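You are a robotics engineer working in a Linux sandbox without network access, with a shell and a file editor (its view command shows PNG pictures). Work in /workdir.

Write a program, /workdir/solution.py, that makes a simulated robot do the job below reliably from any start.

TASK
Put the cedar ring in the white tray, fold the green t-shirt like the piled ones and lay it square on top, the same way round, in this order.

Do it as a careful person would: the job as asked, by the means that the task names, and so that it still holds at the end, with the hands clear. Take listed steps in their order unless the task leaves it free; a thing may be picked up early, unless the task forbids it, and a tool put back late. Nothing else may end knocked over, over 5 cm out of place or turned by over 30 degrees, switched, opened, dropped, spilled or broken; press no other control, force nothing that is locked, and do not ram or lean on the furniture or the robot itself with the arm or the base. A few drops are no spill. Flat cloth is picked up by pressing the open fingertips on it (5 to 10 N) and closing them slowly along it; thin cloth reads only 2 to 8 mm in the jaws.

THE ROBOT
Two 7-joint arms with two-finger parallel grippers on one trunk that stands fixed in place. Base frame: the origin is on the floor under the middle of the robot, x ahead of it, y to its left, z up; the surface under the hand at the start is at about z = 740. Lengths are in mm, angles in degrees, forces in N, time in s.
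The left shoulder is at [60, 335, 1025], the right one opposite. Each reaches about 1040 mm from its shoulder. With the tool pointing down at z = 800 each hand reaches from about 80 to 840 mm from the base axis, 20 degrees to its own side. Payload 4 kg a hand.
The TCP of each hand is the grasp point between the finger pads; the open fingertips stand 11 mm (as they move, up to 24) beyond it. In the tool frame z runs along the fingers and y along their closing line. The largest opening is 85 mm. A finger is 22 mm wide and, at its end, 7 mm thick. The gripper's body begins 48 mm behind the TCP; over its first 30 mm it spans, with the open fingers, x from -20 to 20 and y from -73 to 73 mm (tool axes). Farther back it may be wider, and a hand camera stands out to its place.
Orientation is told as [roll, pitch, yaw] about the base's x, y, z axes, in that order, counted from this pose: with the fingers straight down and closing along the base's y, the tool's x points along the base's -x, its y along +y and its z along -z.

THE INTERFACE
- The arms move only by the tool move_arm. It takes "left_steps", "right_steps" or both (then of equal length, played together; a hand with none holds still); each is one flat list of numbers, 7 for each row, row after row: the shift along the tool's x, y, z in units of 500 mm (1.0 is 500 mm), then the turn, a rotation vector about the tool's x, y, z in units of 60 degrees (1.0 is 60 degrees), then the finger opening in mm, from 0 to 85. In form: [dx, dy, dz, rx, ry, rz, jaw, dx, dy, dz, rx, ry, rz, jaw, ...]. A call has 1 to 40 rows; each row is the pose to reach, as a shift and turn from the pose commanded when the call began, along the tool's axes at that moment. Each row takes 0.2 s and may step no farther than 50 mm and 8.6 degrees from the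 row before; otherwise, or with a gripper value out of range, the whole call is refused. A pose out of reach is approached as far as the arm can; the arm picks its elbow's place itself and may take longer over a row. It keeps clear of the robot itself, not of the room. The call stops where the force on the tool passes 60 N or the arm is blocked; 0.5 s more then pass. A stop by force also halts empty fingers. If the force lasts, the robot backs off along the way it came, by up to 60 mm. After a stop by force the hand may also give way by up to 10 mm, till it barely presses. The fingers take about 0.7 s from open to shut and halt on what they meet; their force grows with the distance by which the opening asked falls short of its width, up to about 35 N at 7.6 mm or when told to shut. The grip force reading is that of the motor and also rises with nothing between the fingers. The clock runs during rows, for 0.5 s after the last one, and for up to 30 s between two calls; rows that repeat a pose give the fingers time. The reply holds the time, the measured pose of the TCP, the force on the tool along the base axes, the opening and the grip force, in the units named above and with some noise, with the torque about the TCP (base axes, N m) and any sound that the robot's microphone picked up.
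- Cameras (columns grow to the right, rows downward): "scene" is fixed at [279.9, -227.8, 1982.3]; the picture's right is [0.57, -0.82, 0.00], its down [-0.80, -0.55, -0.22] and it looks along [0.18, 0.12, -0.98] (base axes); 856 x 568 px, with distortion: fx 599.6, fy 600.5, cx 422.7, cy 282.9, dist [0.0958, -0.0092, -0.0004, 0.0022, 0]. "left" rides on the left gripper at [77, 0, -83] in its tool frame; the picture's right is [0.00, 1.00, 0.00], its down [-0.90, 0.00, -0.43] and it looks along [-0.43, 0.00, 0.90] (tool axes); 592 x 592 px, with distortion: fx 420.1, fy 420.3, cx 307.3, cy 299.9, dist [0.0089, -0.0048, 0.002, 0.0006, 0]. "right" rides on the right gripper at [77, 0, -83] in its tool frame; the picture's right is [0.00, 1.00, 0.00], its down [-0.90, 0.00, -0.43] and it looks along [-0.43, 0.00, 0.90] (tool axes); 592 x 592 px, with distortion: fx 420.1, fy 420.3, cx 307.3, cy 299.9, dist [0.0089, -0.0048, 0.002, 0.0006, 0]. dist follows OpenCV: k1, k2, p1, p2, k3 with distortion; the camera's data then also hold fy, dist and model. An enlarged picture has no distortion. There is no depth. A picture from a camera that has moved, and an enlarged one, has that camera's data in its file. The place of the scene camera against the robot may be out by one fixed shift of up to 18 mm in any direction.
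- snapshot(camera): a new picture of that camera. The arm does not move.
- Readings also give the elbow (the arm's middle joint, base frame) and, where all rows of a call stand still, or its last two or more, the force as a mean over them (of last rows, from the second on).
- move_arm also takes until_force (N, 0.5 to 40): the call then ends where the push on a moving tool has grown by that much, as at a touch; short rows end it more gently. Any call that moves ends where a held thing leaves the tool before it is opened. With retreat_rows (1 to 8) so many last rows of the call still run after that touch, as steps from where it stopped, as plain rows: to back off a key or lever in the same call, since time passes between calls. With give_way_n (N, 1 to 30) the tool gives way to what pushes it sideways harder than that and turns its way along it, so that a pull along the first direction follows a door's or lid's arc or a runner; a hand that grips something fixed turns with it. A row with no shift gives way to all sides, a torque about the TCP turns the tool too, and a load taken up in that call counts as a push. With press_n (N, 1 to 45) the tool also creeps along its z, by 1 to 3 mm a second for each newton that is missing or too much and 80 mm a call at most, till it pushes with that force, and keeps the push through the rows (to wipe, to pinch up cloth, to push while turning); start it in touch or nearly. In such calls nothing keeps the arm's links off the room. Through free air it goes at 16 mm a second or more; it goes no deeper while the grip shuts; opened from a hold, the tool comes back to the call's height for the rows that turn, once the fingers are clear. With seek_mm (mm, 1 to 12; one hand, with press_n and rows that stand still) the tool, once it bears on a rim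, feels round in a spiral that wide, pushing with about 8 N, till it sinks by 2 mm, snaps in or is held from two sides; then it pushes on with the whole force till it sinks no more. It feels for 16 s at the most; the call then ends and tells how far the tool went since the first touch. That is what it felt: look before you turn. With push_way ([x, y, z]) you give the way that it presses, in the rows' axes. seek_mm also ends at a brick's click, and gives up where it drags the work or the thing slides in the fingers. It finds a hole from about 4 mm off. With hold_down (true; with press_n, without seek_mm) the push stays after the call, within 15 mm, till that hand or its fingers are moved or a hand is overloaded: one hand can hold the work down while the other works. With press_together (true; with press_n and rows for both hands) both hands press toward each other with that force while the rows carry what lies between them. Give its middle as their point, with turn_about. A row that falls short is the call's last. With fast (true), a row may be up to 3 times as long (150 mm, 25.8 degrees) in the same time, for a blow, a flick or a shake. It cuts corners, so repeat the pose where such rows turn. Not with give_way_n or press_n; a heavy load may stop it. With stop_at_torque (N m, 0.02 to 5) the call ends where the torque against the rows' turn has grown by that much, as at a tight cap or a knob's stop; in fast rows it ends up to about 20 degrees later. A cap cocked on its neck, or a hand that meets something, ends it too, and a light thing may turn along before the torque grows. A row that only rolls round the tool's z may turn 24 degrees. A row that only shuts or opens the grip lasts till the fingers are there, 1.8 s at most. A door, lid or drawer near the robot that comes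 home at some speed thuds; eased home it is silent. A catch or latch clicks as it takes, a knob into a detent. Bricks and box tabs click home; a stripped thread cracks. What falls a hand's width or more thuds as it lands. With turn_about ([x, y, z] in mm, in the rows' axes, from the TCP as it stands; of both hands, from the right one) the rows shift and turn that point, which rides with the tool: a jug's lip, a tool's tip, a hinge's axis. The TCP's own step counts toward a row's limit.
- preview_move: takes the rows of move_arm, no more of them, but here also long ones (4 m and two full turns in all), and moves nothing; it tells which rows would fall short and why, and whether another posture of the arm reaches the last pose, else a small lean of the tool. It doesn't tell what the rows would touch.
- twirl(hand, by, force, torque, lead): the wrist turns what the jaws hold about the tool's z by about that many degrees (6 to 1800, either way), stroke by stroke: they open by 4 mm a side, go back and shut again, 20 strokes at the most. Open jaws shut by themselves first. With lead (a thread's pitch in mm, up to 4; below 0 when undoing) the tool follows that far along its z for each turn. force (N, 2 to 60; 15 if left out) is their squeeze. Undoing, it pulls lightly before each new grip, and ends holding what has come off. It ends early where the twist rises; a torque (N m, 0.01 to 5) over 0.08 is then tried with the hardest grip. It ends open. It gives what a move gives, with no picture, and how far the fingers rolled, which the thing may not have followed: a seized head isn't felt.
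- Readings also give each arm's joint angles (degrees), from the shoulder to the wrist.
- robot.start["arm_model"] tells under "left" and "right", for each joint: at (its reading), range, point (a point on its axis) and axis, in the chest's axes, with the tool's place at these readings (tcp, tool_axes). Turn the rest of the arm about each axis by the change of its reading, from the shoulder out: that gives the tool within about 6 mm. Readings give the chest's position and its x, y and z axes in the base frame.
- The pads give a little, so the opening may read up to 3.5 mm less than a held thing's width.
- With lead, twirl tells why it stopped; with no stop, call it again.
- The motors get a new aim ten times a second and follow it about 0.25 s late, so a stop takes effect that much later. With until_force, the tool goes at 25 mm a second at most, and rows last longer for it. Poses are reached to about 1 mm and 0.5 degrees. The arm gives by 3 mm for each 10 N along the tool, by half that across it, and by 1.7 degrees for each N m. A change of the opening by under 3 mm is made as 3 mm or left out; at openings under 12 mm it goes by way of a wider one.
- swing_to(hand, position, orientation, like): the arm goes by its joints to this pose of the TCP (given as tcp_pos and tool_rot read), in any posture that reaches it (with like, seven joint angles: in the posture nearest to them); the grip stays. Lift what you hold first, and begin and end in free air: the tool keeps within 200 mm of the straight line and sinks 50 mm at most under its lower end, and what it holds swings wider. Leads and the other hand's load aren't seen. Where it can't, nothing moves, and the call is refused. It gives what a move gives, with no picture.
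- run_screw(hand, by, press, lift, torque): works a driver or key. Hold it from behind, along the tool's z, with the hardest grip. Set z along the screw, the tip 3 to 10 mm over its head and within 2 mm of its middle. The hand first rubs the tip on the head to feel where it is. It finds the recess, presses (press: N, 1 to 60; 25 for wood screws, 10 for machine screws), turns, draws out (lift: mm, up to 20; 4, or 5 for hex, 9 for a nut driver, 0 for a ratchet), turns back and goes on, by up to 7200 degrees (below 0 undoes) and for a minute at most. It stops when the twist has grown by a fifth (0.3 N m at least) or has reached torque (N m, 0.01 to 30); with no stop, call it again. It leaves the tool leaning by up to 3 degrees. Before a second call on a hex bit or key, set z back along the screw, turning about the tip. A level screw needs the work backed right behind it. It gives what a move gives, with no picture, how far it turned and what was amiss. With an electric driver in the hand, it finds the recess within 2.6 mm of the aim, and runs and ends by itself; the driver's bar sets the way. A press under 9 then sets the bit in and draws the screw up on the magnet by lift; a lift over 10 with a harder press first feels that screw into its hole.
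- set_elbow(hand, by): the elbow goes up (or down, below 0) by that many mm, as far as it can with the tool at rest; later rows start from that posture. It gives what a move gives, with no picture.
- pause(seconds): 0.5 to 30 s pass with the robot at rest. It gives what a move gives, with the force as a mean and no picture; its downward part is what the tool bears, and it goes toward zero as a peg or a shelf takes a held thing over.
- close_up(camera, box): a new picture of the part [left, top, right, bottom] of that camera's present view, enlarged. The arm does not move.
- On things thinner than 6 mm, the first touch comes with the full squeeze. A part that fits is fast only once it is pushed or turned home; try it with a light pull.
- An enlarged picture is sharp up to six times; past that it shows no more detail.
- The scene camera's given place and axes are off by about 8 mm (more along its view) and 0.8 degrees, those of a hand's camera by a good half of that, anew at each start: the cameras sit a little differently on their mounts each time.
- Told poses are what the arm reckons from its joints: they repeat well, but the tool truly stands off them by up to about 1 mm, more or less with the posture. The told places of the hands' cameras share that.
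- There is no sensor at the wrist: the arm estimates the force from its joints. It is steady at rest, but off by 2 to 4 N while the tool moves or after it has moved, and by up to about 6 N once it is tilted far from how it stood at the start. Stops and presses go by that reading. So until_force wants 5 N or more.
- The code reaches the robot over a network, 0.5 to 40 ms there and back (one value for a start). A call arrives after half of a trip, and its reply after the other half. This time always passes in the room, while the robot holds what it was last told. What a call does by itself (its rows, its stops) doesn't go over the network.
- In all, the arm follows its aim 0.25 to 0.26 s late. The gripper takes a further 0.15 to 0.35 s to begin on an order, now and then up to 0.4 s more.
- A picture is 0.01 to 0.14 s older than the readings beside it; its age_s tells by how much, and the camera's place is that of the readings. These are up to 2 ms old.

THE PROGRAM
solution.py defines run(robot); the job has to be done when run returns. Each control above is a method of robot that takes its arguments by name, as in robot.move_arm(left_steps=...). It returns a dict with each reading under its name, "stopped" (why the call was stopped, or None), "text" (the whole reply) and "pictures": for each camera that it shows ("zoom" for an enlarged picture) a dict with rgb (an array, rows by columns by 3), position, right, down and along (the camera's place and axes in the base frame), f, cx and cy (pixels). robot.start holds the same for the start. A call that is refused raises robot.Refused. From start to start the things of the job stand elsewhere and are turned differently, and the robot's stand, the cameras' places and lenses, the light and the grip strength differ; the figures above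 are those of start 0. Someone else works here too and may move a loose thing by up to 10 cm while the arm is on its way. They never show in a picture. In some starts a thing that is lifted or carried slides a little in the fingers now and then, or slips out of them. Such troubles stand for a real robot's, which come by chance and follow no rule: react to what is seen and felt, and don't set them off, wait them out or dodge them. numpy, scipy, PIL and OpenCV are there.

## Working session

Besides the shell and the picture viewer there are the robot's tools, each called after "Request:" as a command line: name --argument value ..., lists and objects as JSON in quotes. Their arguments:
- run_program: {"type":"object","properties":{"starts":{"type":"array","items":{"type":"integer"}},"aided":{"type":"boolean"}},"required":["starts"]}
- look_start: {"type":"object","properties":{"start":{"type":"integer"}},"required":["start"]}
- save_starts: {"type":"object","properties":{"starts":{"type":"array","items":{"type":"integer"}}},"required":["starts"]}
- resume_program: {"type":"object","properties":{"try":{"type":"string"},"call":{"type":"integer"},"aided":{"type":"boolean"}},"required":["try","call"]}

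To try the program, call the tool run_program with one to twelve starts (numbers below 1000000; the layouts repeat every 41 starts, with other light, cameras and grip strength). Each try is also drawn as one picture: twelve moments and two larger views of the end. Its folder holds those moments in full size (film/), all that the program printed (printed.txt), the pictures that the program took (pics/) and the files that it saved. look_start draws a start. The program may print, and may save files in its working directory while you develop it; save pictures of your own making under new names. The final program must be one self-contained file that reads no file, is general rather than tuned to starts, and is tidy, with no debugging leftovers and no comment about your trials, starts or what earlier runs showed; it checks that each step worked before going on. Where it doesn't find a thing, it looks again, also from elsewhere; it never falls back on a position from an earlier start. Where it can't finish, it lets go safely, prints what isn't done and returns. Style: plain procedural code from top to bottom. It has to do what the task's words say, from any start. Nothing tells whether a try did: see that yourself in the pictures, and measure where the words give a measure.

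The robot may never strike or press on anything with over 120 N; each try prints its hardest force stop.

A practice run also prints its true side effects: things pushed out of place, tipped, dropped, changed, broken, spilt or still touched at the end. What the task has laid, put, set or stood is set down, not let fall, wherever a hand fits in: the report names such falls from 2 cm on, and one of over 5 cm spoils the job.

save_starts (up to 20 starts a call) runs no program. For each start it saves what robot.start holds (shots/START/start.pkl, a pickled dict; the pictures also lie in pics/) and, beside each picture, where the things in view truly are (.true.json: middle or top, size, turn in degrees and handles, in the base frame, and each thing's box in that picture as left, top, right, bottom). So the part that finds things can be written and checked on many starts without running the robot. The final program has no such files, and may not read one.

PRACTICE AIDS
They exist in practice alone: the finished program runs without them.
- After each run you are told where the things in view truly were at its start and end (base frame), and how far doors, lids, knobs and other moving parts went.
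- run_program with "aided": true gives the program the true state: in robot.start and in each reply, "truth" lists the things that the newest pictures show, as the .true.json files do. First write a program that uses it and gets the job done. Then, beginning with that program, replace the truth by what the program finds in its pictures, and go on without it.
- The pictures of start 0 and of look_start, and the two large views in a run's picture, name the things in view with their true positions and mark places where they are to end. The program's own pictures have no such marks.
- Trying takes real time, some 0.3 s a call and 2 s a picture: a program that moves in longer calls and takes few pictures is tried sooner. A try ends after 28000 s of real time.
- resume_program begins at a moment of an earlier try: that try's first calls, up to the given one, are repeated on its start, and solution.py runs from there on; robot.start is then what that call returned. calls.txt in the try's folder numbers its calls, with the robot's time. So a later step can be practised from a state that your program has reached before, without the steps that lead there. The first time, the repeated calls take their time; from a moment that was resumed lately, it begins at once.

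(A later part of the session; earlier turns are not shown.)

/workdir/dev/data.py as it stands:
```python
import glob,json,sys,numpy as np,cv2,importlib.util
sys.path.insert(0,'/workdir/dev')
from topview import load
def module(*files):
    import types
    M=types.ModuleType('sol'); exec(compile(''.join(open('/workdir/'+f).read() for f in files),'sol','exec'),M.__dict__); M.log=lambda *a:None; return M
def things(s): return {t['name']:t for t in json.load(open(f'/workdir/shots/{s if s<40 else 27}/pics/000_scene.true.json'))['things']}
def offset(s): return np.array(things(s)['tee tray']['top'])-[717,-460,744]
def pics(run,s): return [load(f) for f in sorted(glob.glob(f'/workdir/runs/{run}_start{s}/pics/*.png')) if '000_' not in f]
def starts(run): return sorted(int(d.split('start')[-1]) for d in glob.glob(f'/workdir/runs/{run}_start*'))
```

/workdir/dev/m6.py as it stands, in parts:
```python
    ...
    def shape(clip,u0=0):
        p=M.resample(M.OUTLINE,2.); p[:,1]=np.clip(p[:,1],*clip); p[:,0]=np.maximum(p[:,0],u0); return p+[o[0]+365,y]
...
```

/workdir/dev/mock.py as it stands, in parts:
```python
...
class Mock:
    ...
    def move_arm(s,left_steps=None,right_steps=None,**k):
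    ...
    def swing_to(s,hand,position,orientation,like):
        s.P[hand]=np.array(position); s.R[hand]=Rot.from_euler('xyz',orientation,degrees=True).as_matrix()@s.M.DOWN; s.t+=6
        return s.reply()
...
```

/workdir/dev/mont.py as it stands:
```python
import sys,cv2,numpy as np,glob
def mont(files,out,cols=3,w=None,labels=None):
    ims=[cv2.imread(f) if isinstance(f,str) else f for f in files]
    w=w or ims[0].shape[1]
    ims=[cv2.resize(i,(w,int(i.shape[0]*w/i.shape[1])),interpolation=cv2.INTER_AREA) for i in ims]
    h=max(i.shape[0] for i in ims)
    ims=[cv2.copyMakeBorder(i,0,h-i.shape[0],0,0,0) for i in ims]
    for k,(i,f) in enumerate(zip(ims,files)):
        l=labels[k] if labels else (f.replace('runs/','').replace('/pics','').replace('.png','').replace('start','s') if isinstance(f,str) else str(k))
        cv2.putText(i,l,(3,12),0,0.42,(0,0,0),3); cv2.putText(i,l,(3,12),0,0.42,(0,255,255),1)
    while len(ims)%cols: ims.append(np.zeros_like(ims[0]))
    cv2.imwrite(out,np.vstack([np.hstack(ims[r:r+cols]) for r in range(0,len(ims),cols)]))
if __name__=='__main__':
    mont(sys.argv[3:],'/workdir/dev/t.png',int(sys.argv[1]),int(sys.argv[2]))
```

View /workdir/dev/t.png

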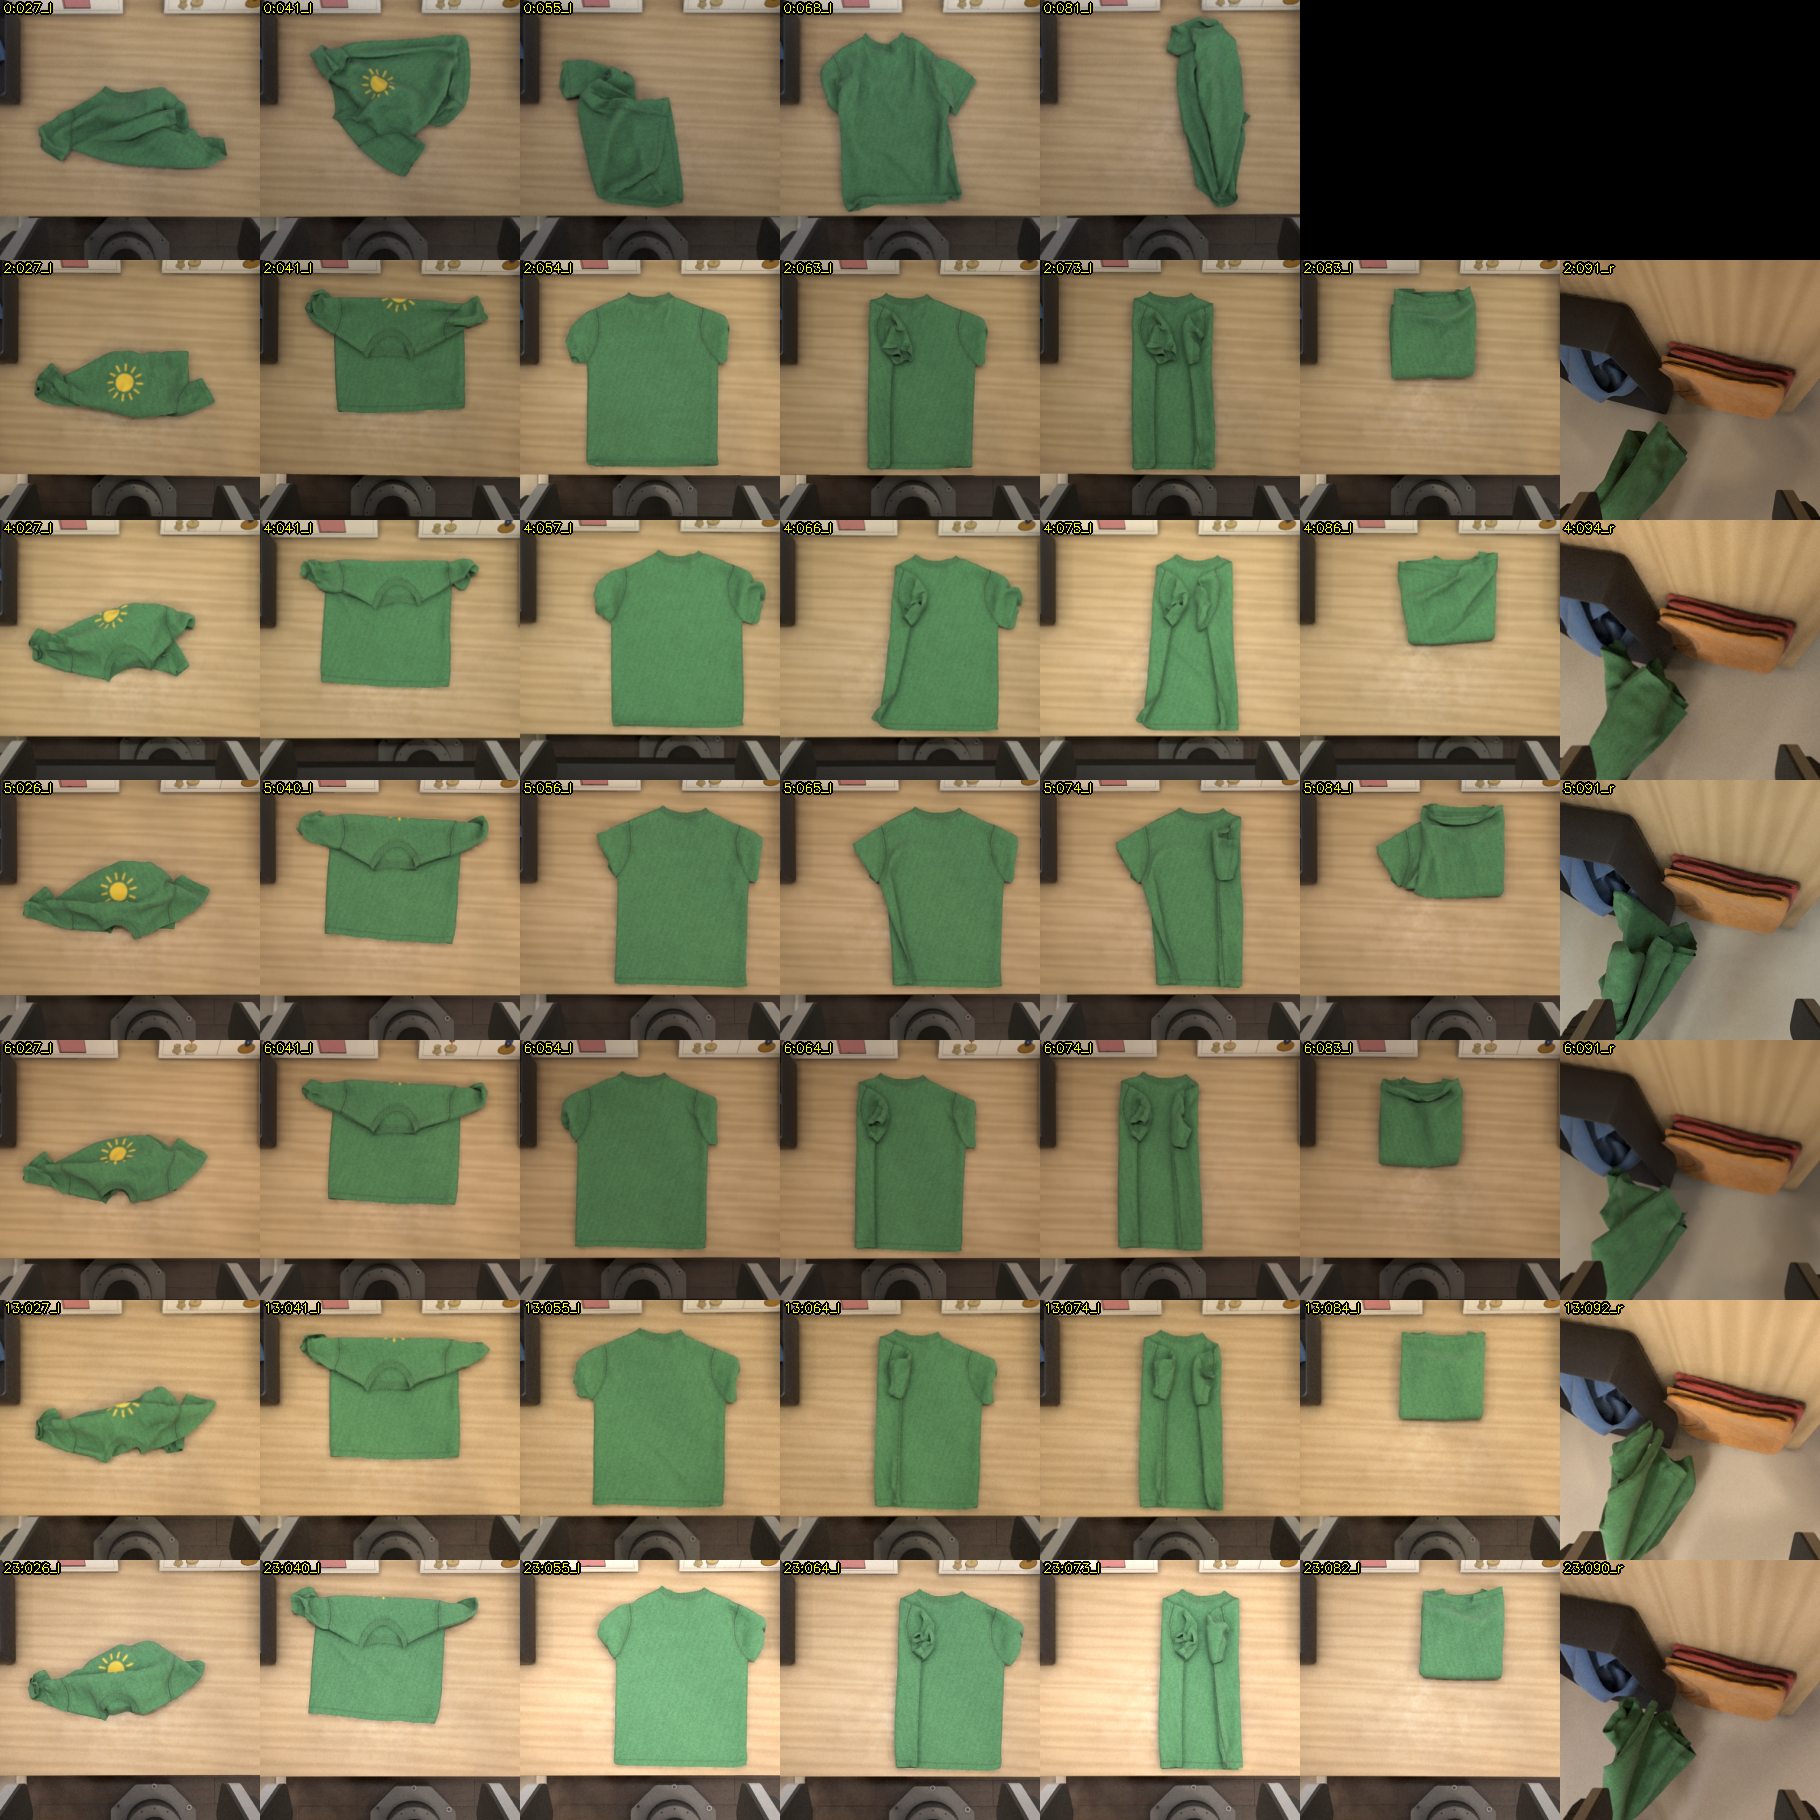

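```bash
cd /workdir/dev; python - <<'E'
import glob
from mont import mont
from data import *
fs=[]
for s in (1,3,10,19):
    fs+=[f for f in sorted(glob.glob(f'/workdir/runs/011_start{s}/pics/*.png')) if '000_' not in f]
mont(fs,'t.png',6,310,[f.split('start')[-1].replace('/pics','') for f in fs])
from collections import Counter
c=Counter(tuple(np.round(offset(s)[:2]).astype(int).tolist()) for s in range(41)); print(c)
for s in (0,1,13):
    for n,t in things(s).items(): print(s,n,{k:v for k,v in t.items() if k not in('name','box')})
E
```

```text
Counter({(0, 0): 6, (50, 0): 5, (50, 100): 4, (-50, 50): 4, (0, 50): 4, (50, 50): 3, (-50, 0): 2, (-100, 100): 2, (-100, 150): 2, (0, 100): 2, (-50, -50): 2, (-50, 150): 2, (50, 150): 2, (0, -50): 1})
0 cedar ring {'centre': [485.0, 405.0, 790.0], 'size': [48.0, 48.0, 16.0], 'yaw': -81.0, 'tilt': 0, 'foot_top_z': [782.0, 798.0]}
0 tee tray {'top': [717.0, -510.0, 744.0], 'size': [284.0, 212.0], 'yaw': -90.0}
0 green t-shirt {'centre': [562.0, -64.0, 772.0], 'corners': [[663.0, -116.0, 744.0], [514.0, 53.0, 748.0], [464.0, -20.0, 742.0], [633.0, -164.0, 744.0]], 'top_z': 851.0, 'own_corners': [[641.0, -60.0, 741.0], [569.0, -69.0, 741.0], [513.0, 34.0, 741.0], [617.0, -141.0, 741.0]], 'lies_open': 0.2, 'neck': [478.0, -42.0, 745.0]}
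0 folded orange t-shirt {'centre': [486.0, 410.0, 771.0], 'size': [189.0, 229.0, 21.0], 'yaw': -89.0, 'tilt': 0, 'foot_top_z': [761.0, 782.0]}
0 folded red t-shirt {'centre': [485.0, 402.0, 750.0], 'size': [189.0, 229.0, 21.0], 'yaw': -91.0, 'tilt': 0, 'foot_top_z': [738.0, 762.0]}
0 blue shorts {'centre': [721.0, 379.0, 775.0], 'corners': [[818.0, 403.0, 752.0], [698.0, 493.0, 755.0], [616.0, 336.0, 756.0], [717.0, 268.0, 746.0]], 'top_z': 850.0, 'own_corners': [[672.0, 396.0, 745.0], [714.0, 280.0, 745.0], [755.0, 328.0, 745.0], [752.0, 373.0, 745.0]], 'lies_open': 0.26, 'neck': [815.0, 409.0, 749.0]}
0 tub {'centre': [717.0, 380.0, 777.0], 'size': [290.0, 218.0, 75.0], 'yaw': -90.0, 'tilt': 0, 'foot_top_z': [740.0, 815.0]}
0 cedar block {'centre': [445.0, -535.0, 779.0], 'size': [70.0, 35.0, 18.0], 'yaw': -73.0, 'tilt': 0, 'foot_top_z': [770.0, 788.0]}
1 cedar ring {'centre': [482.0, 435.0, 790.0], 'size': [48.0, 48.0, 16.0], 'yaw': -81.0, 'tilt': 0, 'foot_top_z': [782.0, 798.0]}
1 tee tray {'top': [717.0, -460.0, 744.0], 'size': [284.0, 212.0], 'yaw': -90.0}
1 green t-shirt {'centre': [568.0, 4.0, 772.0], 'corners': [[666.0, -40.0, 742.0], [497.0, 104.0, 744.0], [467.0, 55.0, 744.0], [616.0, -113.0, 748.0]], 'top_z': 851.0, 'own_corners': [[489.0, -1.0, 741.0], [561.0, 8.0, 741.0], [617.0, -94.0, 741.0], [513.0, 81.0, 741.0]], 'lies_open': 0.2, 'neck': [652.0, -18.0, 745.0]}
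1 folded orange t-shirt {'centre': [483.0, 440.0, 771.0], 'size': [189.0, 229.0, 21.0], 'yaw': -89.0, 'tilt': 0, 'foot_top_z': [761.0, 782.0]}
1 folded red t-shirt {'centre': [482.0, 432.0, 750.0], 'size': [189.0, 229.0, 21.0], 'yaw': -92.0, 'tilt': 0, 'foot_top_z': [738.0, 762.0]}
13 cedar ring {'centre': [485.0, 455.0, 790.0], 'size': [48.0, 48.0, 16.0], 'yaw': -81.0, 'tilt': 0, 'foot_top_z': [782.0, 798.0]}
13 tee tray {'top': [717.0, -460.0, 744.0], 'size': [284.0, 212.0], 'yaw': -90.0}
13 green t-shirt {'centre': [568.0, 4.0, 772.0], 'corners': [[666.0, -40.0, 742.0], [497.0, 104.0, 744.0], [467.0, 55.0, 744.0], [616.0, -113.0, 748.0]], 'top_z': 851.0, 'own_corners': [[489.0, 0.0, 741.0], [561.0, 9.0, 741.0], [617.0, -94.0, 741.0], [513.0, 81.0, 741.0]], 'lies_open': 0.2, 'neck': [652.0, -18.0, 745.0]}
13 folded orange t-shirt {'centre': [486.0, 460.0, 771.0], 'size': [189.0, 229.0, 21.0], 'yaw': -89.0, 'tilt': 0, 'foot_top_z': [761.0, 782.0]}
13 folded red t-shirt {'centre': [485.0, 452.0, 750.0], 'size': [189.0, 229.0, 21.0], 'yaw': -91.0, 'tilt': 0, 'foot_top_z': [738.0, 762.0]}
13 blue shorts {'centre': [721.0, 430.0, 775.0], 'corners': [[818.0, 453.0, 752.0], [698.0, 543.0, 755.0], [616.0, 386.0, 756.0], [716.0, 318.0, 746.0]], 'top_z': 850.0, 'own_corners': [[672.0, 446.0, 745.0], [714.0, 330.0, 745.0], [755.0, 379.0, 745.0], [752.0, 423.0, 745.0]], 'lies_open': 0.26, 'neck': [815.0, 459.0, 749.0]}
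13 tub {'centre': [717.0, 430.0, 777.0], 'size': [290.0, 218.0, 75.0], 'yaw': -90.0, 'tilt': 0, 'foot_top_z': [740.0, 815.0]}
```

View /workdir/dev/t.png

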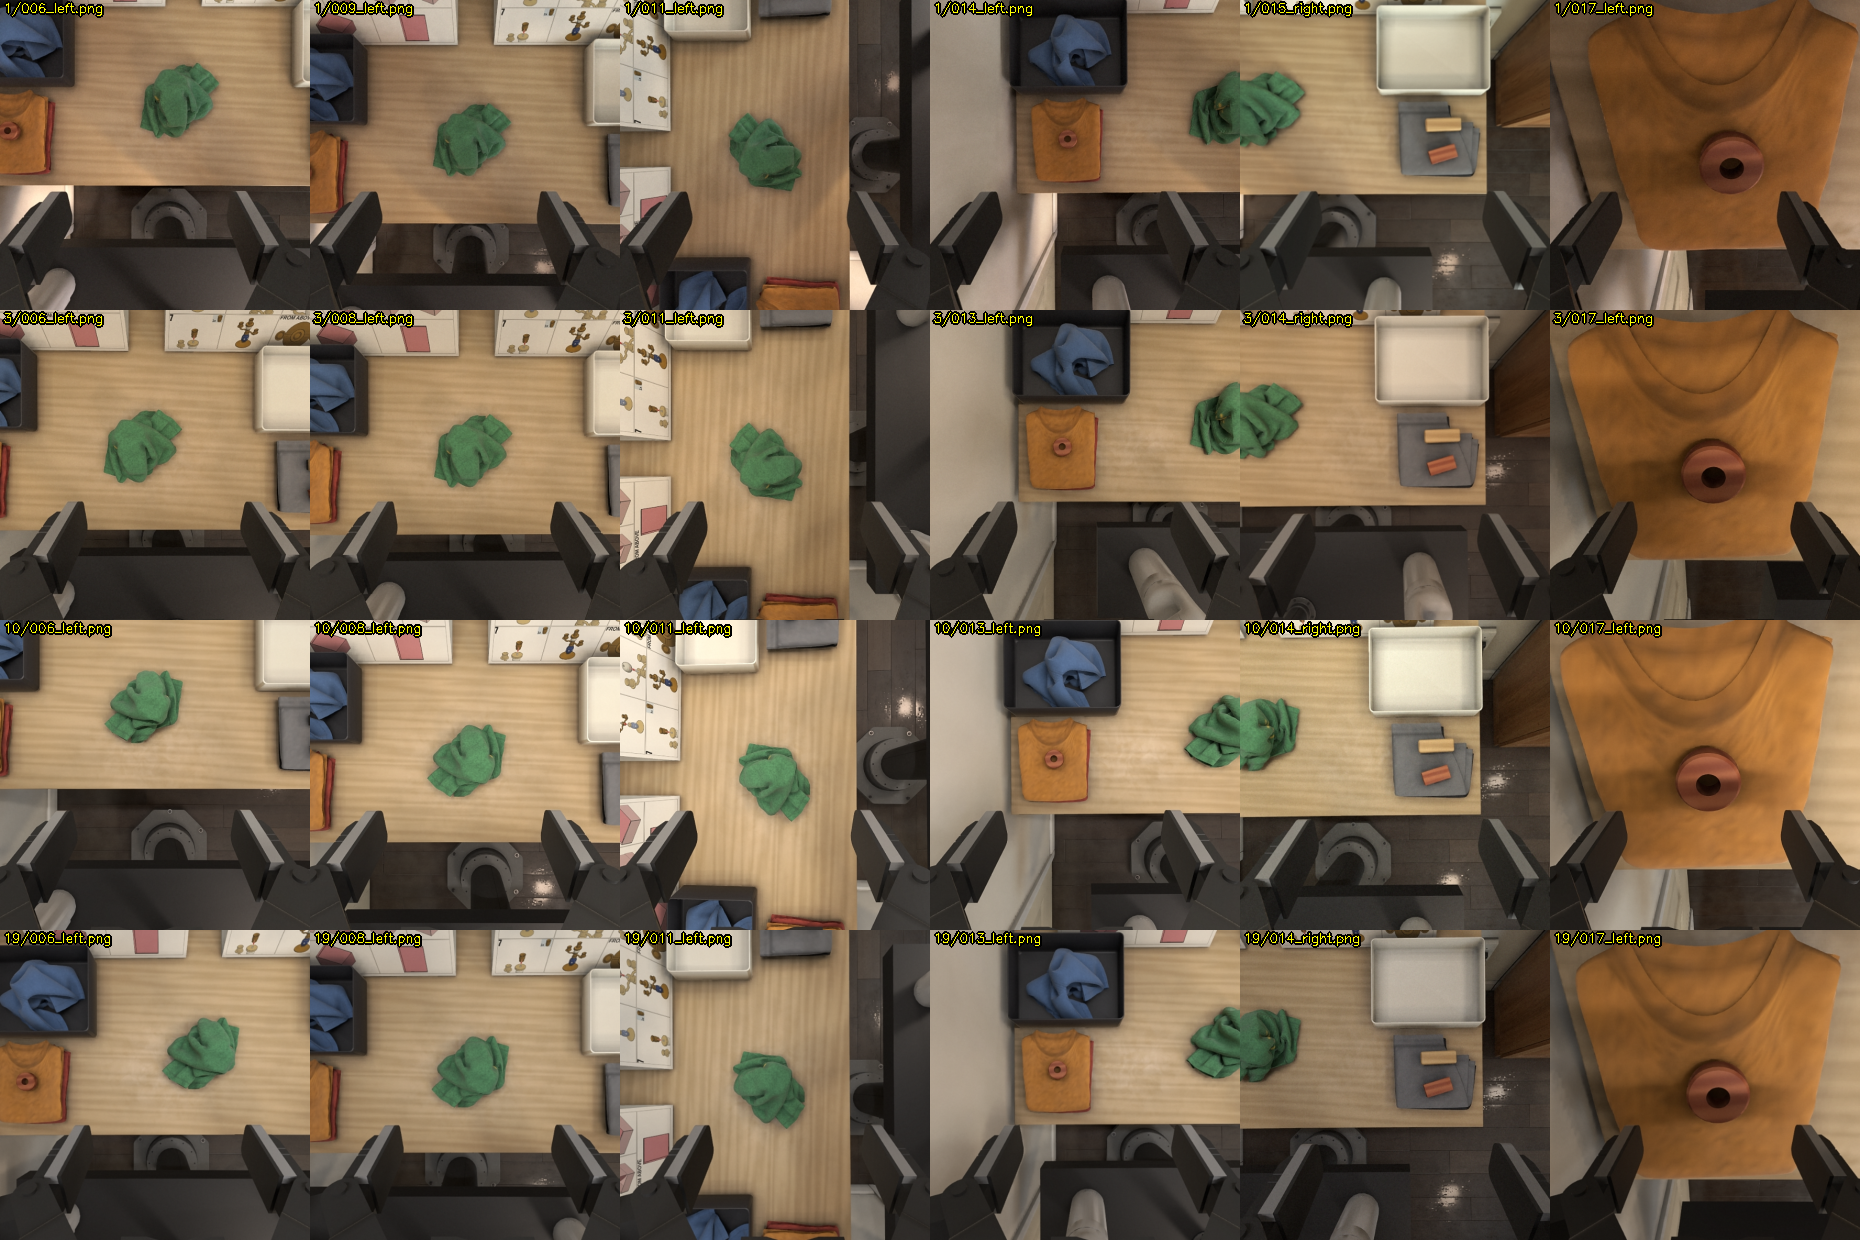

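```bash
mkdir -p /workdir/dev/src; cd /workdir/dev/src
cat > 1_arm.py <<'E'
"""Puts the cedar ring in the white tray, folds the green t-shirt and lays it on the pile.

Lengths are in mm and angles in degrees, in the base frame. The pose of a hand is
[x, y, z of the shut fingertips, yaw, lean along x, lean along y, opening].
"""
import cv2
import numpy as np
from scipy.spatial import cKDTree
from scipy.spatial.distance import cdist
from scipy.spatial.transform import Rotation as Rot

HANDS = ("left", "right")
SIDE = {"left": 1.0, "right": -1.0}
DOWN = np.diag([-1.0, 1.0, -1.0])
UPPER_ARM, FOREARM, HAND_LENGTH, FINGER, REACH = 420.8, 314.4, 333.5, 24.0, 712.0
CAMERA_PLACE, CAMERA_TILT = np.array([77.0, 0.0, -83.0 - FINGER]), 25.4
TABLE = 740.0
RING_WIDTH, RING_HEIGHT = 48.0, 16.0

# One half of the flat shirt, from the hem round the sleeve to the collar: [along, across].
HALF_SHIRT = np.array([[0, 158], [248, 160], [245, 200], [315, 238], [395, 137], [430, 60], [438, 52], [427, 30]], float)
SHIRT = np.vstack([HALF_SHIRT, HALF_SHIRT[::-1] * [1, -1]])
SHIRT_LENGTH, HEM_WIDTH = SHIRT[:, 0].max(), 2 * SHIRT[0, 1]

# What is known at the moment: the robot, its last reply, the hands' poses and what has been seen.
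S = {}


class Trouble(Exception):
    """A step did not go as planned."""


# ---------------------------------------------------------------- geometry

def length(v):
    return float(np.linalg.norm(v))


def unit(v):
    return np.asarray(v, float) / (length(v) + 1e-9)


def heading(v):
    return np.degrees(np.arctan2(v[1], v[0]))


def way(angle):
    return np.array([np.cos(np.radians(angle)), np.sin(np.radians(angle))])


def frame(angle):
    return np.array([way(angle), way(angle + 90)])


def wrap(angle, period=360.0):
    return (angle + period / 2) % period - period / 2


def arccos(value):
    return np.degrees(np.arccos(np.clip(value, -1, 1)))


def tool_axes(yaw, lean):
    tilt = cv2.Rodrigues(np.radians([lean[1], -lean[0], 0.0]))[0]
    return tilt @ cv2.Rodrigues(np.radians([0.0, 0.0, yaw]))[0] @ DOWN


def axes(pose):
    return tool_axes(pose[3], pose[4:6])


def tcp(pose):
    return pose[:3] - FINGER * axes(pose)[:, 2]


def drawn_back(jaw):
    """How far the open fingertips stand behind the shut ones."""
    return 13.0 * (jaw / 85.0) ** 2


# ---------------------------------------------------------------- reach of the arms

def shoulder(hand):
    return np.array([60.0, 335.0 * SIDE[hand], 1025.0])


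def bearing(hand, xy):
    return heading(xy[:2] - shoulder(hand)[:2])


def posture(hand, pose):
    """Bearing, shoulder, elbow and wrist angles of the elbow-up arm, and the wrist's distance."""
    along = axes(pose)[:, 2]
    d = pose[:3] - HAND_LENGTH * along - shoulder(hand)
    span = min(length(d), UPPER_ARM + FOREARM - 1)
    elbow = 180 - arccos((UPPER_ARM ** 2 + FOREARM ** 2 - span ** 2) / (2 * UPPER_ARM * FOREARM))
    upper = arccos(unit(d)[2]) - arccos((UPPER_ARM ** 2 + span ** 2 - FOREARM ** 2) / (2 * UPPER_ARM * span))
    rise, run_out = way(upper + elbow)
    return heading(d), upper, elbow, arccos(np.r_[run_out * unit(d[:2]), rise] @ along), length(d)


def overreach(hand, pose):
    """1 where the pose is too far for the arm, -1 where it is too near, else 0."""
    *_, wrist, far = posture(hand, pose)
    return 1 if far > REACH or wrist > 110 else -1 if far < 262 else 0


def reachable(hand, pose):
    """The pose, leaned from or toward the shoulder as far as the arm needs."""
    pose = np.array(pose, float)
    for _ in range(90):
        excess = overreach(hand, pose)
        if not excess:
            break
        pose[4:6] += excess * way(bearing(hand, pose))
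    return pose


def elbow_place(hand, pose):
    out, upper, *_ = posture(hand, pose)
    return shoulder(hand) + UPPER_ARM * np.r_[way(upper)[1] * way(out), way(upper)[0]]


def arm_line(hand, pose):
    """Points along the middle of the arm, from the shoulder to the gripper."""
    along = axes(pose)[:, 2]
    joints = [shoulder(hand), elbow_place(hand, pose), pose[:3] - HAND_LENGTH * along, pose[:3] - 94 * along]
    return np.vstack([np.linspace(a, b, 12) for a, b in zip(joints, joints[1:])])


def clearance(poses):
    return cdist(*[arm_line(h, poses[h]) for h in HANDS]).min() if len(poses) == 2 else np.inf


def feasible(poses):
    """The poses within reach, with the wrists leaned apart where the arms come close."""
    poses = {h: reachable(h, q) for h, q in poses.items()}
    for _ in range(20):
        if clearance(poses) > 125:
            break
        poses = {h: reachable(h, q - [0, 0, 0, 0, 0, 1.5 * SIDE[h], 0]) for h, q in poses.items()}
    return poses


def grip_pose(hand, point, closing):
    """A pose with both fingertips level, closing along that heading or as near to it as the reach allows."""
    natural = bearing(hand, point) + 180
    wanted = natural + wrap(closing + 90 - natural, 180)
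    for share in np.linspace(0, 1, 7):
        yaw = wanted + share * (natural - wanted)
        for lean in np.arange(0, 26 + 30 * share, 2.0):
            pose = np.r_[point, yaw, -lean * way(yaw), 0.0]
            if overreach(hand, pose) <= 0:
                return pose
    raise Trouble(f"the {hand} hand does not reach the place")


# ---------------------------------------------------------------- moving

def note(reply, hands):
    """Keeps the reply, and takes these hands' poses from its readings."""
    S["reply"] = reply
    for h in hands:
        R = Rot.from_euler("xyz", reply[h + "_tool_rot"], degrees=True).as_matrix() @ DOWN
        lean = unit(R[:2, 2]) * arccos(-R[2, 2])
        yaw = -heading((tool_axes(0.0, lean).T @ R)[:2, 0])
        S[h] = np.r_[reply[h + "_tcp_pos"] + FINGER * R[:, 2], S[h][3] + wrap(yaw - S[h][3]), lean, S[h][6]]


def opening(hand):
    return S["reply"][hand + "_opening"]


def row(hand, pose):
    R = axes(S[hand])
    turn = Rot.from_matrix(R.T @ axes(pose)).as_rotvec(degrees=True)
    return np.r_[R.T @ (tcp(pose) - tcp(S[hand])) / 500.0, turn / 60.0, pose[6]].tolist()


def between(now, aim, step, least=1):
    """Poses from now to aim for the hands together, each within one row of the one before."""
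    shift = max(length(aim[h][:3] - now[h][:3]) for h in aim)
    turn = max(length(aim[h][3:6] - now[h][3:6]) for h in aim)
    n = max(least, int(np.ceil(max(shift / step, turn / 8.0) - 1e-6)))
    return [{h: np.r_[(now[h] + (aim[h] - now[h]) * k / n)[:6], aim[h][6]] for h in aim} for k in range(1, n + 1)]


def go(*legs, step=45.0, pressing=False, **options):
    """Moves along the legs and tells whether a touch that was asked for ended the move.

    A leg is {hand: {p, by, yaw, lean or jaw: value}}, with its own "step" or least "rows" if wanted.
    """
    hands = [h for h in HANDS if any(h in leg for leg in legs)]
    path = [{h: S[h] for h in hands}]
    for leg in legs:
        aim = {h: path[-1][h].copy() for h in hands}
        for h in hands:
            change = leg.get(h, {})
            for key, part in (("p", slice(0, 3)), ("yaw", 3), ("lean", slice(4, 6)), ("jaw", 6)):
                aim[h][part] = change.get(key, aim[h][part])
            aim[h][:3] += change.get("by", 0.0)
        for poses in between(path[-1], aim, leg.get("step", step), leg.get("rows", 1)):
            path += between(path[-1], feasible(poses), 46.0)
    for i in range(1, len(path), 40):
        part = path[i:i + 40]
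        steps = {h + "_steps": [v for poses in part for v in row(h, poses[h])] for h in hands}
        reply = S["robot"].move_arm(**steps, **options)
        S.update(part[-1])
        fault = reply["stopped"] or next((f"{key}: {reply[key]}" for key in reply if "out of reach" in key), None)
        note(reply, hands if fault or not pressing else ())
        if fault and "as much as was asked" in fault:
            return True
        if fault:
            log("!!", fault, [reply[h + "_joint angles"] for h in HANDS], {h: S[h].round().tolist() for h in hands})
            raise Trouble(fault)
    return False


def each(hands, **change):
    return {h: change for h in hands}


def still(hands, rows=2):
    return {**each(hands), "rows": rows}


def at(pose, up=0.0, jaw=None):
    return dict(p=pose[:3] + [0, 0, up], yaw=pose[3], lean=pose[4:6], jaw=pose[6] if jaw is None else jaw)


def swing(hand, pose):
    """Goes to the pose by the joints, with the elbow up."""
    out, upper, elbow, wrist, _ = posture(hand, pose)
    like = np.array([-SIDE[hand] * out, upper, 0.0, elbow, 0.0, wrist, SIDE[hand] * (180 + out - pose[3])])
    angles = Rot.from_matrix(axes(pose) @ DOWN.T).as_euler("xyz", degrees=True)
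    reply = S["robot"].swing_to(hand=hand, position=tcp(pose).tolist(), orientation=angles.tolist(), like=like.tolist())
    S[hand] = np.r_[pose[:6], S[hand][6]]
    note(reply, [hand])
    log("swing", hand, reply[hand + "_joint angles"])


def rest_pose(hand):
    return np.array([400.0, 380.0 * SIDE[hand], TABLE + 316, 180.0, 0.0, 0.0, 85.0])


def untwist():
    """Brings an elbow that has drifted sideways back up."""
    for h in HANDS:
        if length(S["reply"][h + "_elbow"] - elbow_place(h, S[h])) > 80:
            swing(h, S[h])


def pinch(poses, jaw, press=8.0):
    """Presses the open fingertips on the cloth and shuts them; tells whether every hand has cloth."""
    sink = dict.fromkeys(poses, 0.0)

    def leg(gap, up):
        return {h: at(q, up + 4 * abs(axes(q)[2, 0]) - drawn_back(gap) - sink[h], gap) for h, q in poses.items()}

    go(leg(jaw, 130), leg(jaw, 25), still(poses))
    free = {h: S["reply"][h + "_force"][2] for h in poses}
    go({**leg(jaw, 10), "step": 15}, {**leg(jaw, 0), "step": 5}, still(poses), pressing=True)
    brief("touch", poses)
    for h in poses:
        sink[h] = np.clip(0.4 * (press + free[h] - S["reply"][h + "_force"][2]), -3.0, 4.0)
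    go(leg(jaw, 0), leg(0.45 * jaw, 0), leg(0, 0), still(poses, 1), pressing=True)
    brief("shut %s" % np.round(list(sink.values()), 1), poses)
    return holding(poses)


def holding(hands):
    return all(opening(h) > 1.2 for h in hands)


def let_go(hands, jaw=30.0):
    go({**each(hands, jaw=jaw), "rows": 2}, {**each(hands, by=[0, 0, 30]), "step": 15}, each(hands, by=[0, 0, 100]))


E
cat > 2_see.py <<'E'
# ---------------------------------------------------------------- seeing

def project(picture, points):
    d = points - picture["position"]
    x, y = (d @ picture[axis] / (d @ picture["along"]) for axis in ("right", "down"))
    k1, k2, p1, p2, k3 = picture.get("dist", np.zeros(5))
    r2 = x * x + y * y
    gain = 1 + r2 * (k1 + r2 * (k2 + r2 * k3))
    column = picture["cx"] + picture["f"] * (x * gain + 2 * p1 * x * y + p2 * (r2 + 2 * x * x))
    line = picture["cy"] + picture.get("fy", picture["f"]) * (y * gain + 2 * p2 * x * y + p1 * (r2 + 2 * y * y))
    return column.astype(np.float32), line.astype(np.float32)


def top_view(picture, z):
    """The picture laid on the level plane at height z: each pixel's place, and its colour against the table's.

    Brightness, red over green and green over blue are logarithms, so the light and the camera's cast drop out.
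    """
    ticks = np.linspace(-0.8, 0.8, 600) * (picture["position"][2] - z)
    places = np.dstack(np.meshgrid(ticks, ticks, indexing="ij")) + picture["position"][:2]
    rgb = cv2.remap(picture["rgb"], *project(picture, np.dstack([places, np.full(places.shape[:2], z)])), cv2.INTER_LINEAR)
    logs = np.log(cv2.GaussianBlur(rgb.astype(np.float32), (0, 0), 1.0) + 4)
    colours = np.dstack([logs.mean(2), -np.diff(logs, axis=2)])
    key = picture["camera"] + " wood"
    if key not in S:
        light, red, yellow = colours.transpose(2, 0, 1)
        S[key] = np.median(colours[(light > np.median(light)) & (abs(red - 0.2) < 0.12) & (abs(yellow - 0.3) < 0.14)], axis=0)
    light, red, yellow = (colours - S[key]).transpose(2, 0, 1)
    return dict(places=places, pixel=ticks[1] - ticks[0], light=light,
                wood=(abs(red) < 0.07) & (abs(yellow) < 0.09) & (light > -0.55),
                green=(red < -0.27) & (yellow > -0.2),
                print=(yellow > 0.45) & (red < 0.15),
                orange=(yellow > 0.3) & (red > 0.12) & (red < 0.2 + 0.4 * yellow),
                cedar=(red > 0.22) & (yellow < 0.9 * red) & (red < 0.62),
                white=(red < -0.05) & (red > -0.25) & (yellow < -0.08) & (light > -0.15))


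def outlines(view, colour, least):
    """The outlines of the patches of that colour that are wider than least, the largest first."""
    size = max(1, round(least / view["pixel"] / 2)) * 2 + 1
    mask = cv2.morphologyEx(view[colour].astype(np.uint8), cv2.MORPH_OPEN, cv2.getStructuringElement(cv2.MORPH_ELLIPSE, (size, size)))
    found = sorted(cv2.findContours(mask, cv2.RETR_EXTERNAL, cv2.CHAIN_APPROX_NONE)[0], key=cv2.contourArea, reverse=True)
    return [view["places"][c[:, 0, 1], c[:, 0, 0]] for c in found if len(c) > 20]


def area(outline):
    return cv2.contourArea(outline.astype(np.float32))


def centroid(outline):
    m = cv2.moments(outline.astype(np.float32))
    return np.array([m["m10"], m["m01"]]) / m["m00"]


def rectangle(outline):
    """Middle, size and angle of the least rectangle round the outline; its first side is the one nearest to x."""
    angle = wrap(cv2.minAreaRect(outline.astype(np.float32))[2], 90)
    own = outline @ frame(angle).T
    return (own.min(0) + own.max(0)) / 2 @ frame(angle), np.ptp(own, axis=0), angle


def resample(outline, step):
    closed = np.vstack([outline, outline[:1]])
    run_length = np.r_[0, np.cumsum(np.linalg.norm(np.diff(closed, axis=0), axis=1))]
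    return np.column_stack([np.interp(np.arange(0, run_length[-1], step), run_length, v) for v in closed.T])


def snapshot(hand):
    """A picture from that hand, with the camera's place corrected by what is known of its error."""
    reply = S["robot"].snapshot(camera=hand)
    log_truth(reply)
    picture = dict(reply["pictures"][hand], camera=hand)
    picture["position"] = picture["position"] - S.get(hand + " error", np.zeros(2)) @ [picture["right"], picture["down"]]
    return picture


def look_down(hand, xy, yaw=180.0):
    """A picture from straight above xy, with the other hand out of the way."""
    lean = -CAMERA_TILT * way(yaw)
    place = np.r_[xy, TABLE + 615] - tool_axes(yaw, lean) @ CAMERA_PLACE
    go({h: dict(p=place, yaw=yaw, lean=lean, jaw=85) if h == hand else at(rest_pose(h)) for h in HANDS})
    untwist()
    return snapshot(hand)


def shirt_in(picture, z=TABLE + 4):
    found = [o for o in outlines(top_view(picture, z), "green", 4) if area(o) > 8000]
    return resample(found[0], 2.0) if found else None


def ring_in(picture):
    """The middle of the ring's underside; its height follows from how large the ring looks."""
    view, eye = top_view(picture, TABLE), picture["position"]
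    for outline in outlines(view, "cedar", 6):
        narrow, wide = sorted(cv2.minAreaRect(outline.astype(np.float32))[1])
        middle = centroid(outline)
        place = eye + (np.r_[middle, TABLE] - eye) * RING_WIDTH / narrow
        radius = np.linalg.norm(view["places"] - middle, axis=2) / narrow
        hole = np.median(view["light"][(radius > 0.25) & (radius < 0.4)]) - view["light"][radius < 0.25].min()
        log("ring?", place, narrow, wide, round(area(outline) / (narrow * wide), 2), round(hole, 2))
        if wide < 1.3 * narrow and area(outline) > 0.68 * narrow * wide and hole > 0.3 and TABLE - 70 < place[2] < TABLE + 130:
            z = np.clip(place[2], TABLE + RING_HEIGHT, TABLE + 80) - RING_HEIGHT / 2
            return eye + (np.r_[middle, TABLE] - eye) * (eye[2] - z) / (eye[2] - TABLE) - [0, 0, RING_HEIGHT / 2]
    return None


def tray_in(picture):
    view = top_view(picture, TABLE + 30)
    view["white"] &= (view["places"][..., 0] > S["front"]) & (view["places"][..., 0] < S["back"])
    for outline in outlines(view, "white", 20):
        middle, size, angle = rectangle(outline)
        if size.min() > 150 and size.max() < 350 and area(outline) > 0.8 * size.prod():
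            return dict(middle=middle, size=size, angle=angle)
    return None


def pile_in(picture):
    """The top shirt of the pile; its angle is the heading of the end where the collar's seams show."""
    view = top_view(picture, S["pile top"])
    for outline in outlines(view, "orange", 10):
        middle, size, angle = rectangle(outline)
        if size.min() > 150 and size.max() < 300 and area(outline) > 0.85 * size.prod():
            own = (view["places"] - middle) @ frame(angle).T / size
            seams = abs(view["light"] - cv2.GaussianBlur(view["light"], (0, 0), 3.0))
            ends = [seams[(abs(own[..., 0] - end) < 0.13) & (abs(own[..., 1]) < 0.3)].mean() for end in (0.3, -0.3)]
            log("pile", middle, size, angle, np.array(ends) * 1000)
            return dict(middle=middle, size=size, angle=angle + 180 * np.argmax(ends))
    return None


def free_run(ticks, share, start):
    """The ends of the stretch round start in which the share of free table stays high."""
    blocked = np.r_[ticks[0], ticks[share < 0.75], ticks[-1]]
    return blocked[blocked < start].max(), blocked[blocked > start].min()


def measure_table(picture, heap):
    """Finds the front, the back and the middle line of the free part of the table round the heap."""
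    view = top_view(picture, TABLE)
    x, y = view["places"][:, 0, 0], view["places"][0, :, 1]
    free = view["wood"] | (np.linalg.norm(view["places"] - centroid(heap), axis=2) < np.ptp(heap, axis=0).max() * 0.7)
    middle = centroid(heap)
    S["front"], S["back"] = free_run(x, free[:, abs(y - middle[1]) < 200].mean(1), middle[0])
    S["middle"] = np.mean(free_run(y, free[(x > middle[0]) & (x < S["back"])].mean(0), middle[1]))
    log("table", S["front"], S["back"], S["middle"])


def camera_error(pictures):
    """The camera's sideways error, from two pictures that it took at one place, turned differently."""
    seen = [centroid(shirt_in(p)) for p in pictures]
    turned = [np.array([p["right"], p["down"]]).T[:2] for p in pictures]
    return np.linalg.solve(turned[0] - turned[1], seen[0] - seen[1])


E
cat > ../dbg.py <<'E'
# ---------------------------------------------------------------- debugging (not in the final program)
import time
T0 = time.time()
V = {}


def log(*a):
    with open("log.txt", "a") as f:
        print("[%5.1f %4.0f]" % (S.get("reply", {}).get("t", 0), time.time() - T0), *[np.round(x, 1).tolist() if isinstance(x, (np.ndarray, float, np.floating)) else x for x in a], file=f)


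def brief(tag, hands=HANDS):
    r = S["reply"]
    log(tag, *[x for h in hands for x in ("|" + h[0], S[h][:6].round().astype(int).tolist(), "F", r[h + "_force"], "jaw", r[h + "_opening"], r[h + "_grasp_force"])])


def log_truth(r):
    S["pictures"] = S.get("pictures", 0) + 1
    for g in r.get("truth", []):
        if g["name"] == "green t-shirt":
            log("  pic", S["pictures"], "tee", np.array(g["own_corners"]).astype(int), "neck", g["neck"], "open", g["lies_open"], "top", g["top_z"], "corners", np.array(g["corners"]).astype(int)[:, :2])
        if g["name"] == "cedar ring" and not S.get("ring done"):
            log("  pic", S["pictures"], "ring", g["centre"])


E
cd ..; cat > t1.py <<'E'
from data import *
import io
for s in starts('011'):
    M=module('dev/src/1_arm.py','dev/src/2_see.py'); out=[]
    M.log=lambda *a: out.append(' '.join(str(np.round(x,1).tolist()) if isinstance(x,(np.ndarray,float,np.floating)) else str(x) for x in a))
    P=pics('011',s); o=offset(s); T=things(s)
    for p,c in zip(P,'left left left left right left'.split()): p['camera']=c
    h0=M.shirt_in(P[0]); e=M.camera_error(P[1:3])
    for p in P:
        if p['camera']=='left': p['position']=p['position']-e@[p['right'],p['down']]
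    heap=M.shirt_in(P[1]); M.measure_table(P[1],heap); M.S['pile top']=782
    r=M.ring_in(P[3]); r2=M.ring_in(P[5]); r3=M.ring_in(P[4]); pile=M.pile_in(P[3]); tray=M.tray_in(P[4]); t2=M.tray_in(P[3])
    rt=np.array(T['cedar ring']['centre'])-[0,0,8]
    f=lambda v:None if v is None else np.round(v,1).tolist()
    c=M.centroid(heap); tip=heap[np.argmax(np.linalg.norm(heap-c,axis=1))]
    print(s,'err',f(e),'table',f(np.array([M.S['front']-o[0],M.S['back']-o[0],M.S['middle']-o[1]])),'ring',f(None if r is None else r-rt),f(None if r2 is None else r2-rt),r3,'tip',f(tip-o[:2]))
    print('    pile',pile and (f(pile['middle']-T['folded orange t-shirt']['centre'][:2]),f(pile['size']),f(pile['angle'])),'tray',tray and (f(tray['middle']-T['tee tray']['top'][:2]),f(tray['size'])),t2, out[-1].split(']')[-2:])
    if s in (1,3): print('\n'.join(out))
E
python t1.py
```

```text
1 err [-5.9, -5.1] table [335.8, 833.9, -14.9] ring [1.2, 3.4, -22.8] [-4.1, 0.8, -3.0] None tip [497.3, 101.2]
    pile ([-3.0, 1.3], [209.9, 175.2], 1.8) tray ([0.4, -15.3], [230.1, 330.2]) None [' 1.8 [30.100000381469727, 13.5', '']
table 335.8 833.9 -14.9
ring? [482.6, 437.5, 775.2] 50.9 52.6 0.8 1.0
ring? [482.1, 436.6, 795.0] 66.4 72.2 0.8 2.299999952316284
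ring? [449.4, -524.5, 565.3] 37.4 76.3 0.9 0.10000000149011612
pile [480.0, 441.3] [209.9, 175.2] 1.8 [30.100000381469727, 13.5]
3 err [-3.7, -6.6] table [334.7, 832.0, -19.0] ring [-1.4, 0.3, -4.4] [-7.0, -5.7, -4.2] None tip [495.3, 101.4]
    pile ([-4.9, -0.0], [212.1, 174.3], 0.9) tray ([0.5, 1.1], [226.7, 303.4]) None [' 0.9 [26.899999618530273, 11.399999618530273', '']
table 234.7 732.0 81.0
ring? [382.9, 554.2, 793.6] 52.6 52.6 0.8 1.0
ring? [382.1, 549.3, 793.8] 65.8 71.1 0.8 2.0
ring? [344.4, -417.2, 592.1] 38.7 76.7 0.9 0.10000000149011612
ring? [694.0, -757.0, 563.7] 37.3 107.6 0.6 0.10000000149011612
ring? [758.2, -1966.6, -1211.7] 11.5 21.4 0.8 0.0
ring? [1438.2, -1823.3, -2297.5] 8.1 13.2 0.6 0.10000000149011612
pile [381.1, 560.0] [212.1, 174.3] 0.9 [26.899999618530273, 11.399999618530273]
7 err [6.9, 3.6] table [335.0, 834.1, -17.9] ring [2.2, 4.1, -19.8] [-0.7, 1.7, -1.8] None tip [629.9, -113.2]Traceback (most recent call last):
  File "/workdir/dev/t1.py", line 17, in <module>
    print('    pile',pile and (f(pile['middle']-T['folded orange t-shirt']['centre'][:2]),f(pile['size']),f(pile['angle'])),'tray',tray and (f(tray['middle']-T['tee tray']['top'][:2]),f(tray['size'])),t2, out[-1].split(']')[-2:])
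                                                ~^^^^^^^^^^^^^^^^^^^^^^^^^
KeyError: 'folded orange t-shirt'
```

```bash
cd /workdir/dev; cat > t2.py <<'E'
from data import *
from mont import mont
ims=[]
for s in (1,3,10):
    M=module('dev/src/1_arm.py','dev/src/2_see.py'); P=pics('011',s); T=things(s)
    for p,c in zip(P,'left left left left right left'.split()): p['camera']=c
    e=M.camera_error(P[1:3])
    for p in P:
        if p['camera']=='left': p['position']=p['position']-e@[p['right'],p['down']]
    for k,z,name,key,half in ((3,782,'folded orange t-shirt','orange',150),(4,770,'tee tray','white',220)):
        v=M.top_view(P[k],z); c=np.array((T[name].get('centre') or T[name]['top'])[:2])
        t=np.linspace(half,-half,600); G=np.dstack(np.meshgrid(t,t,indexing='ij'))+c
        im=cv2.remap(P[k]['rgb'],*M.project(P[k],np.dstack([G,np.full((600,600),z)])),cv2.INTER_CUBIC)[...,::-1].copy()
        px=lambda q:np.round((half-(q-c))[:,::-1]/half*300).astype(np.int32)
        for o in M.outlines(v,key,10 if k==3 else 20): cv2.polylines(im,[px(o)],True,(255,0,0),1)
        sz=np.array(T[name]['size'][:2])/2; box=(np.array([[1,1],[1,-1],[-1,-1],[-1,1]])*sz)@M.frame(T[name]['yaw'])+c
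        cv2.polylines(im,[px(box)],True,(0,255,0),1); ims.append(im)
mont(ims[::2]+ims[1::2],'t.png',3,500)
E
python t2.py
```

```text
(no output)
```

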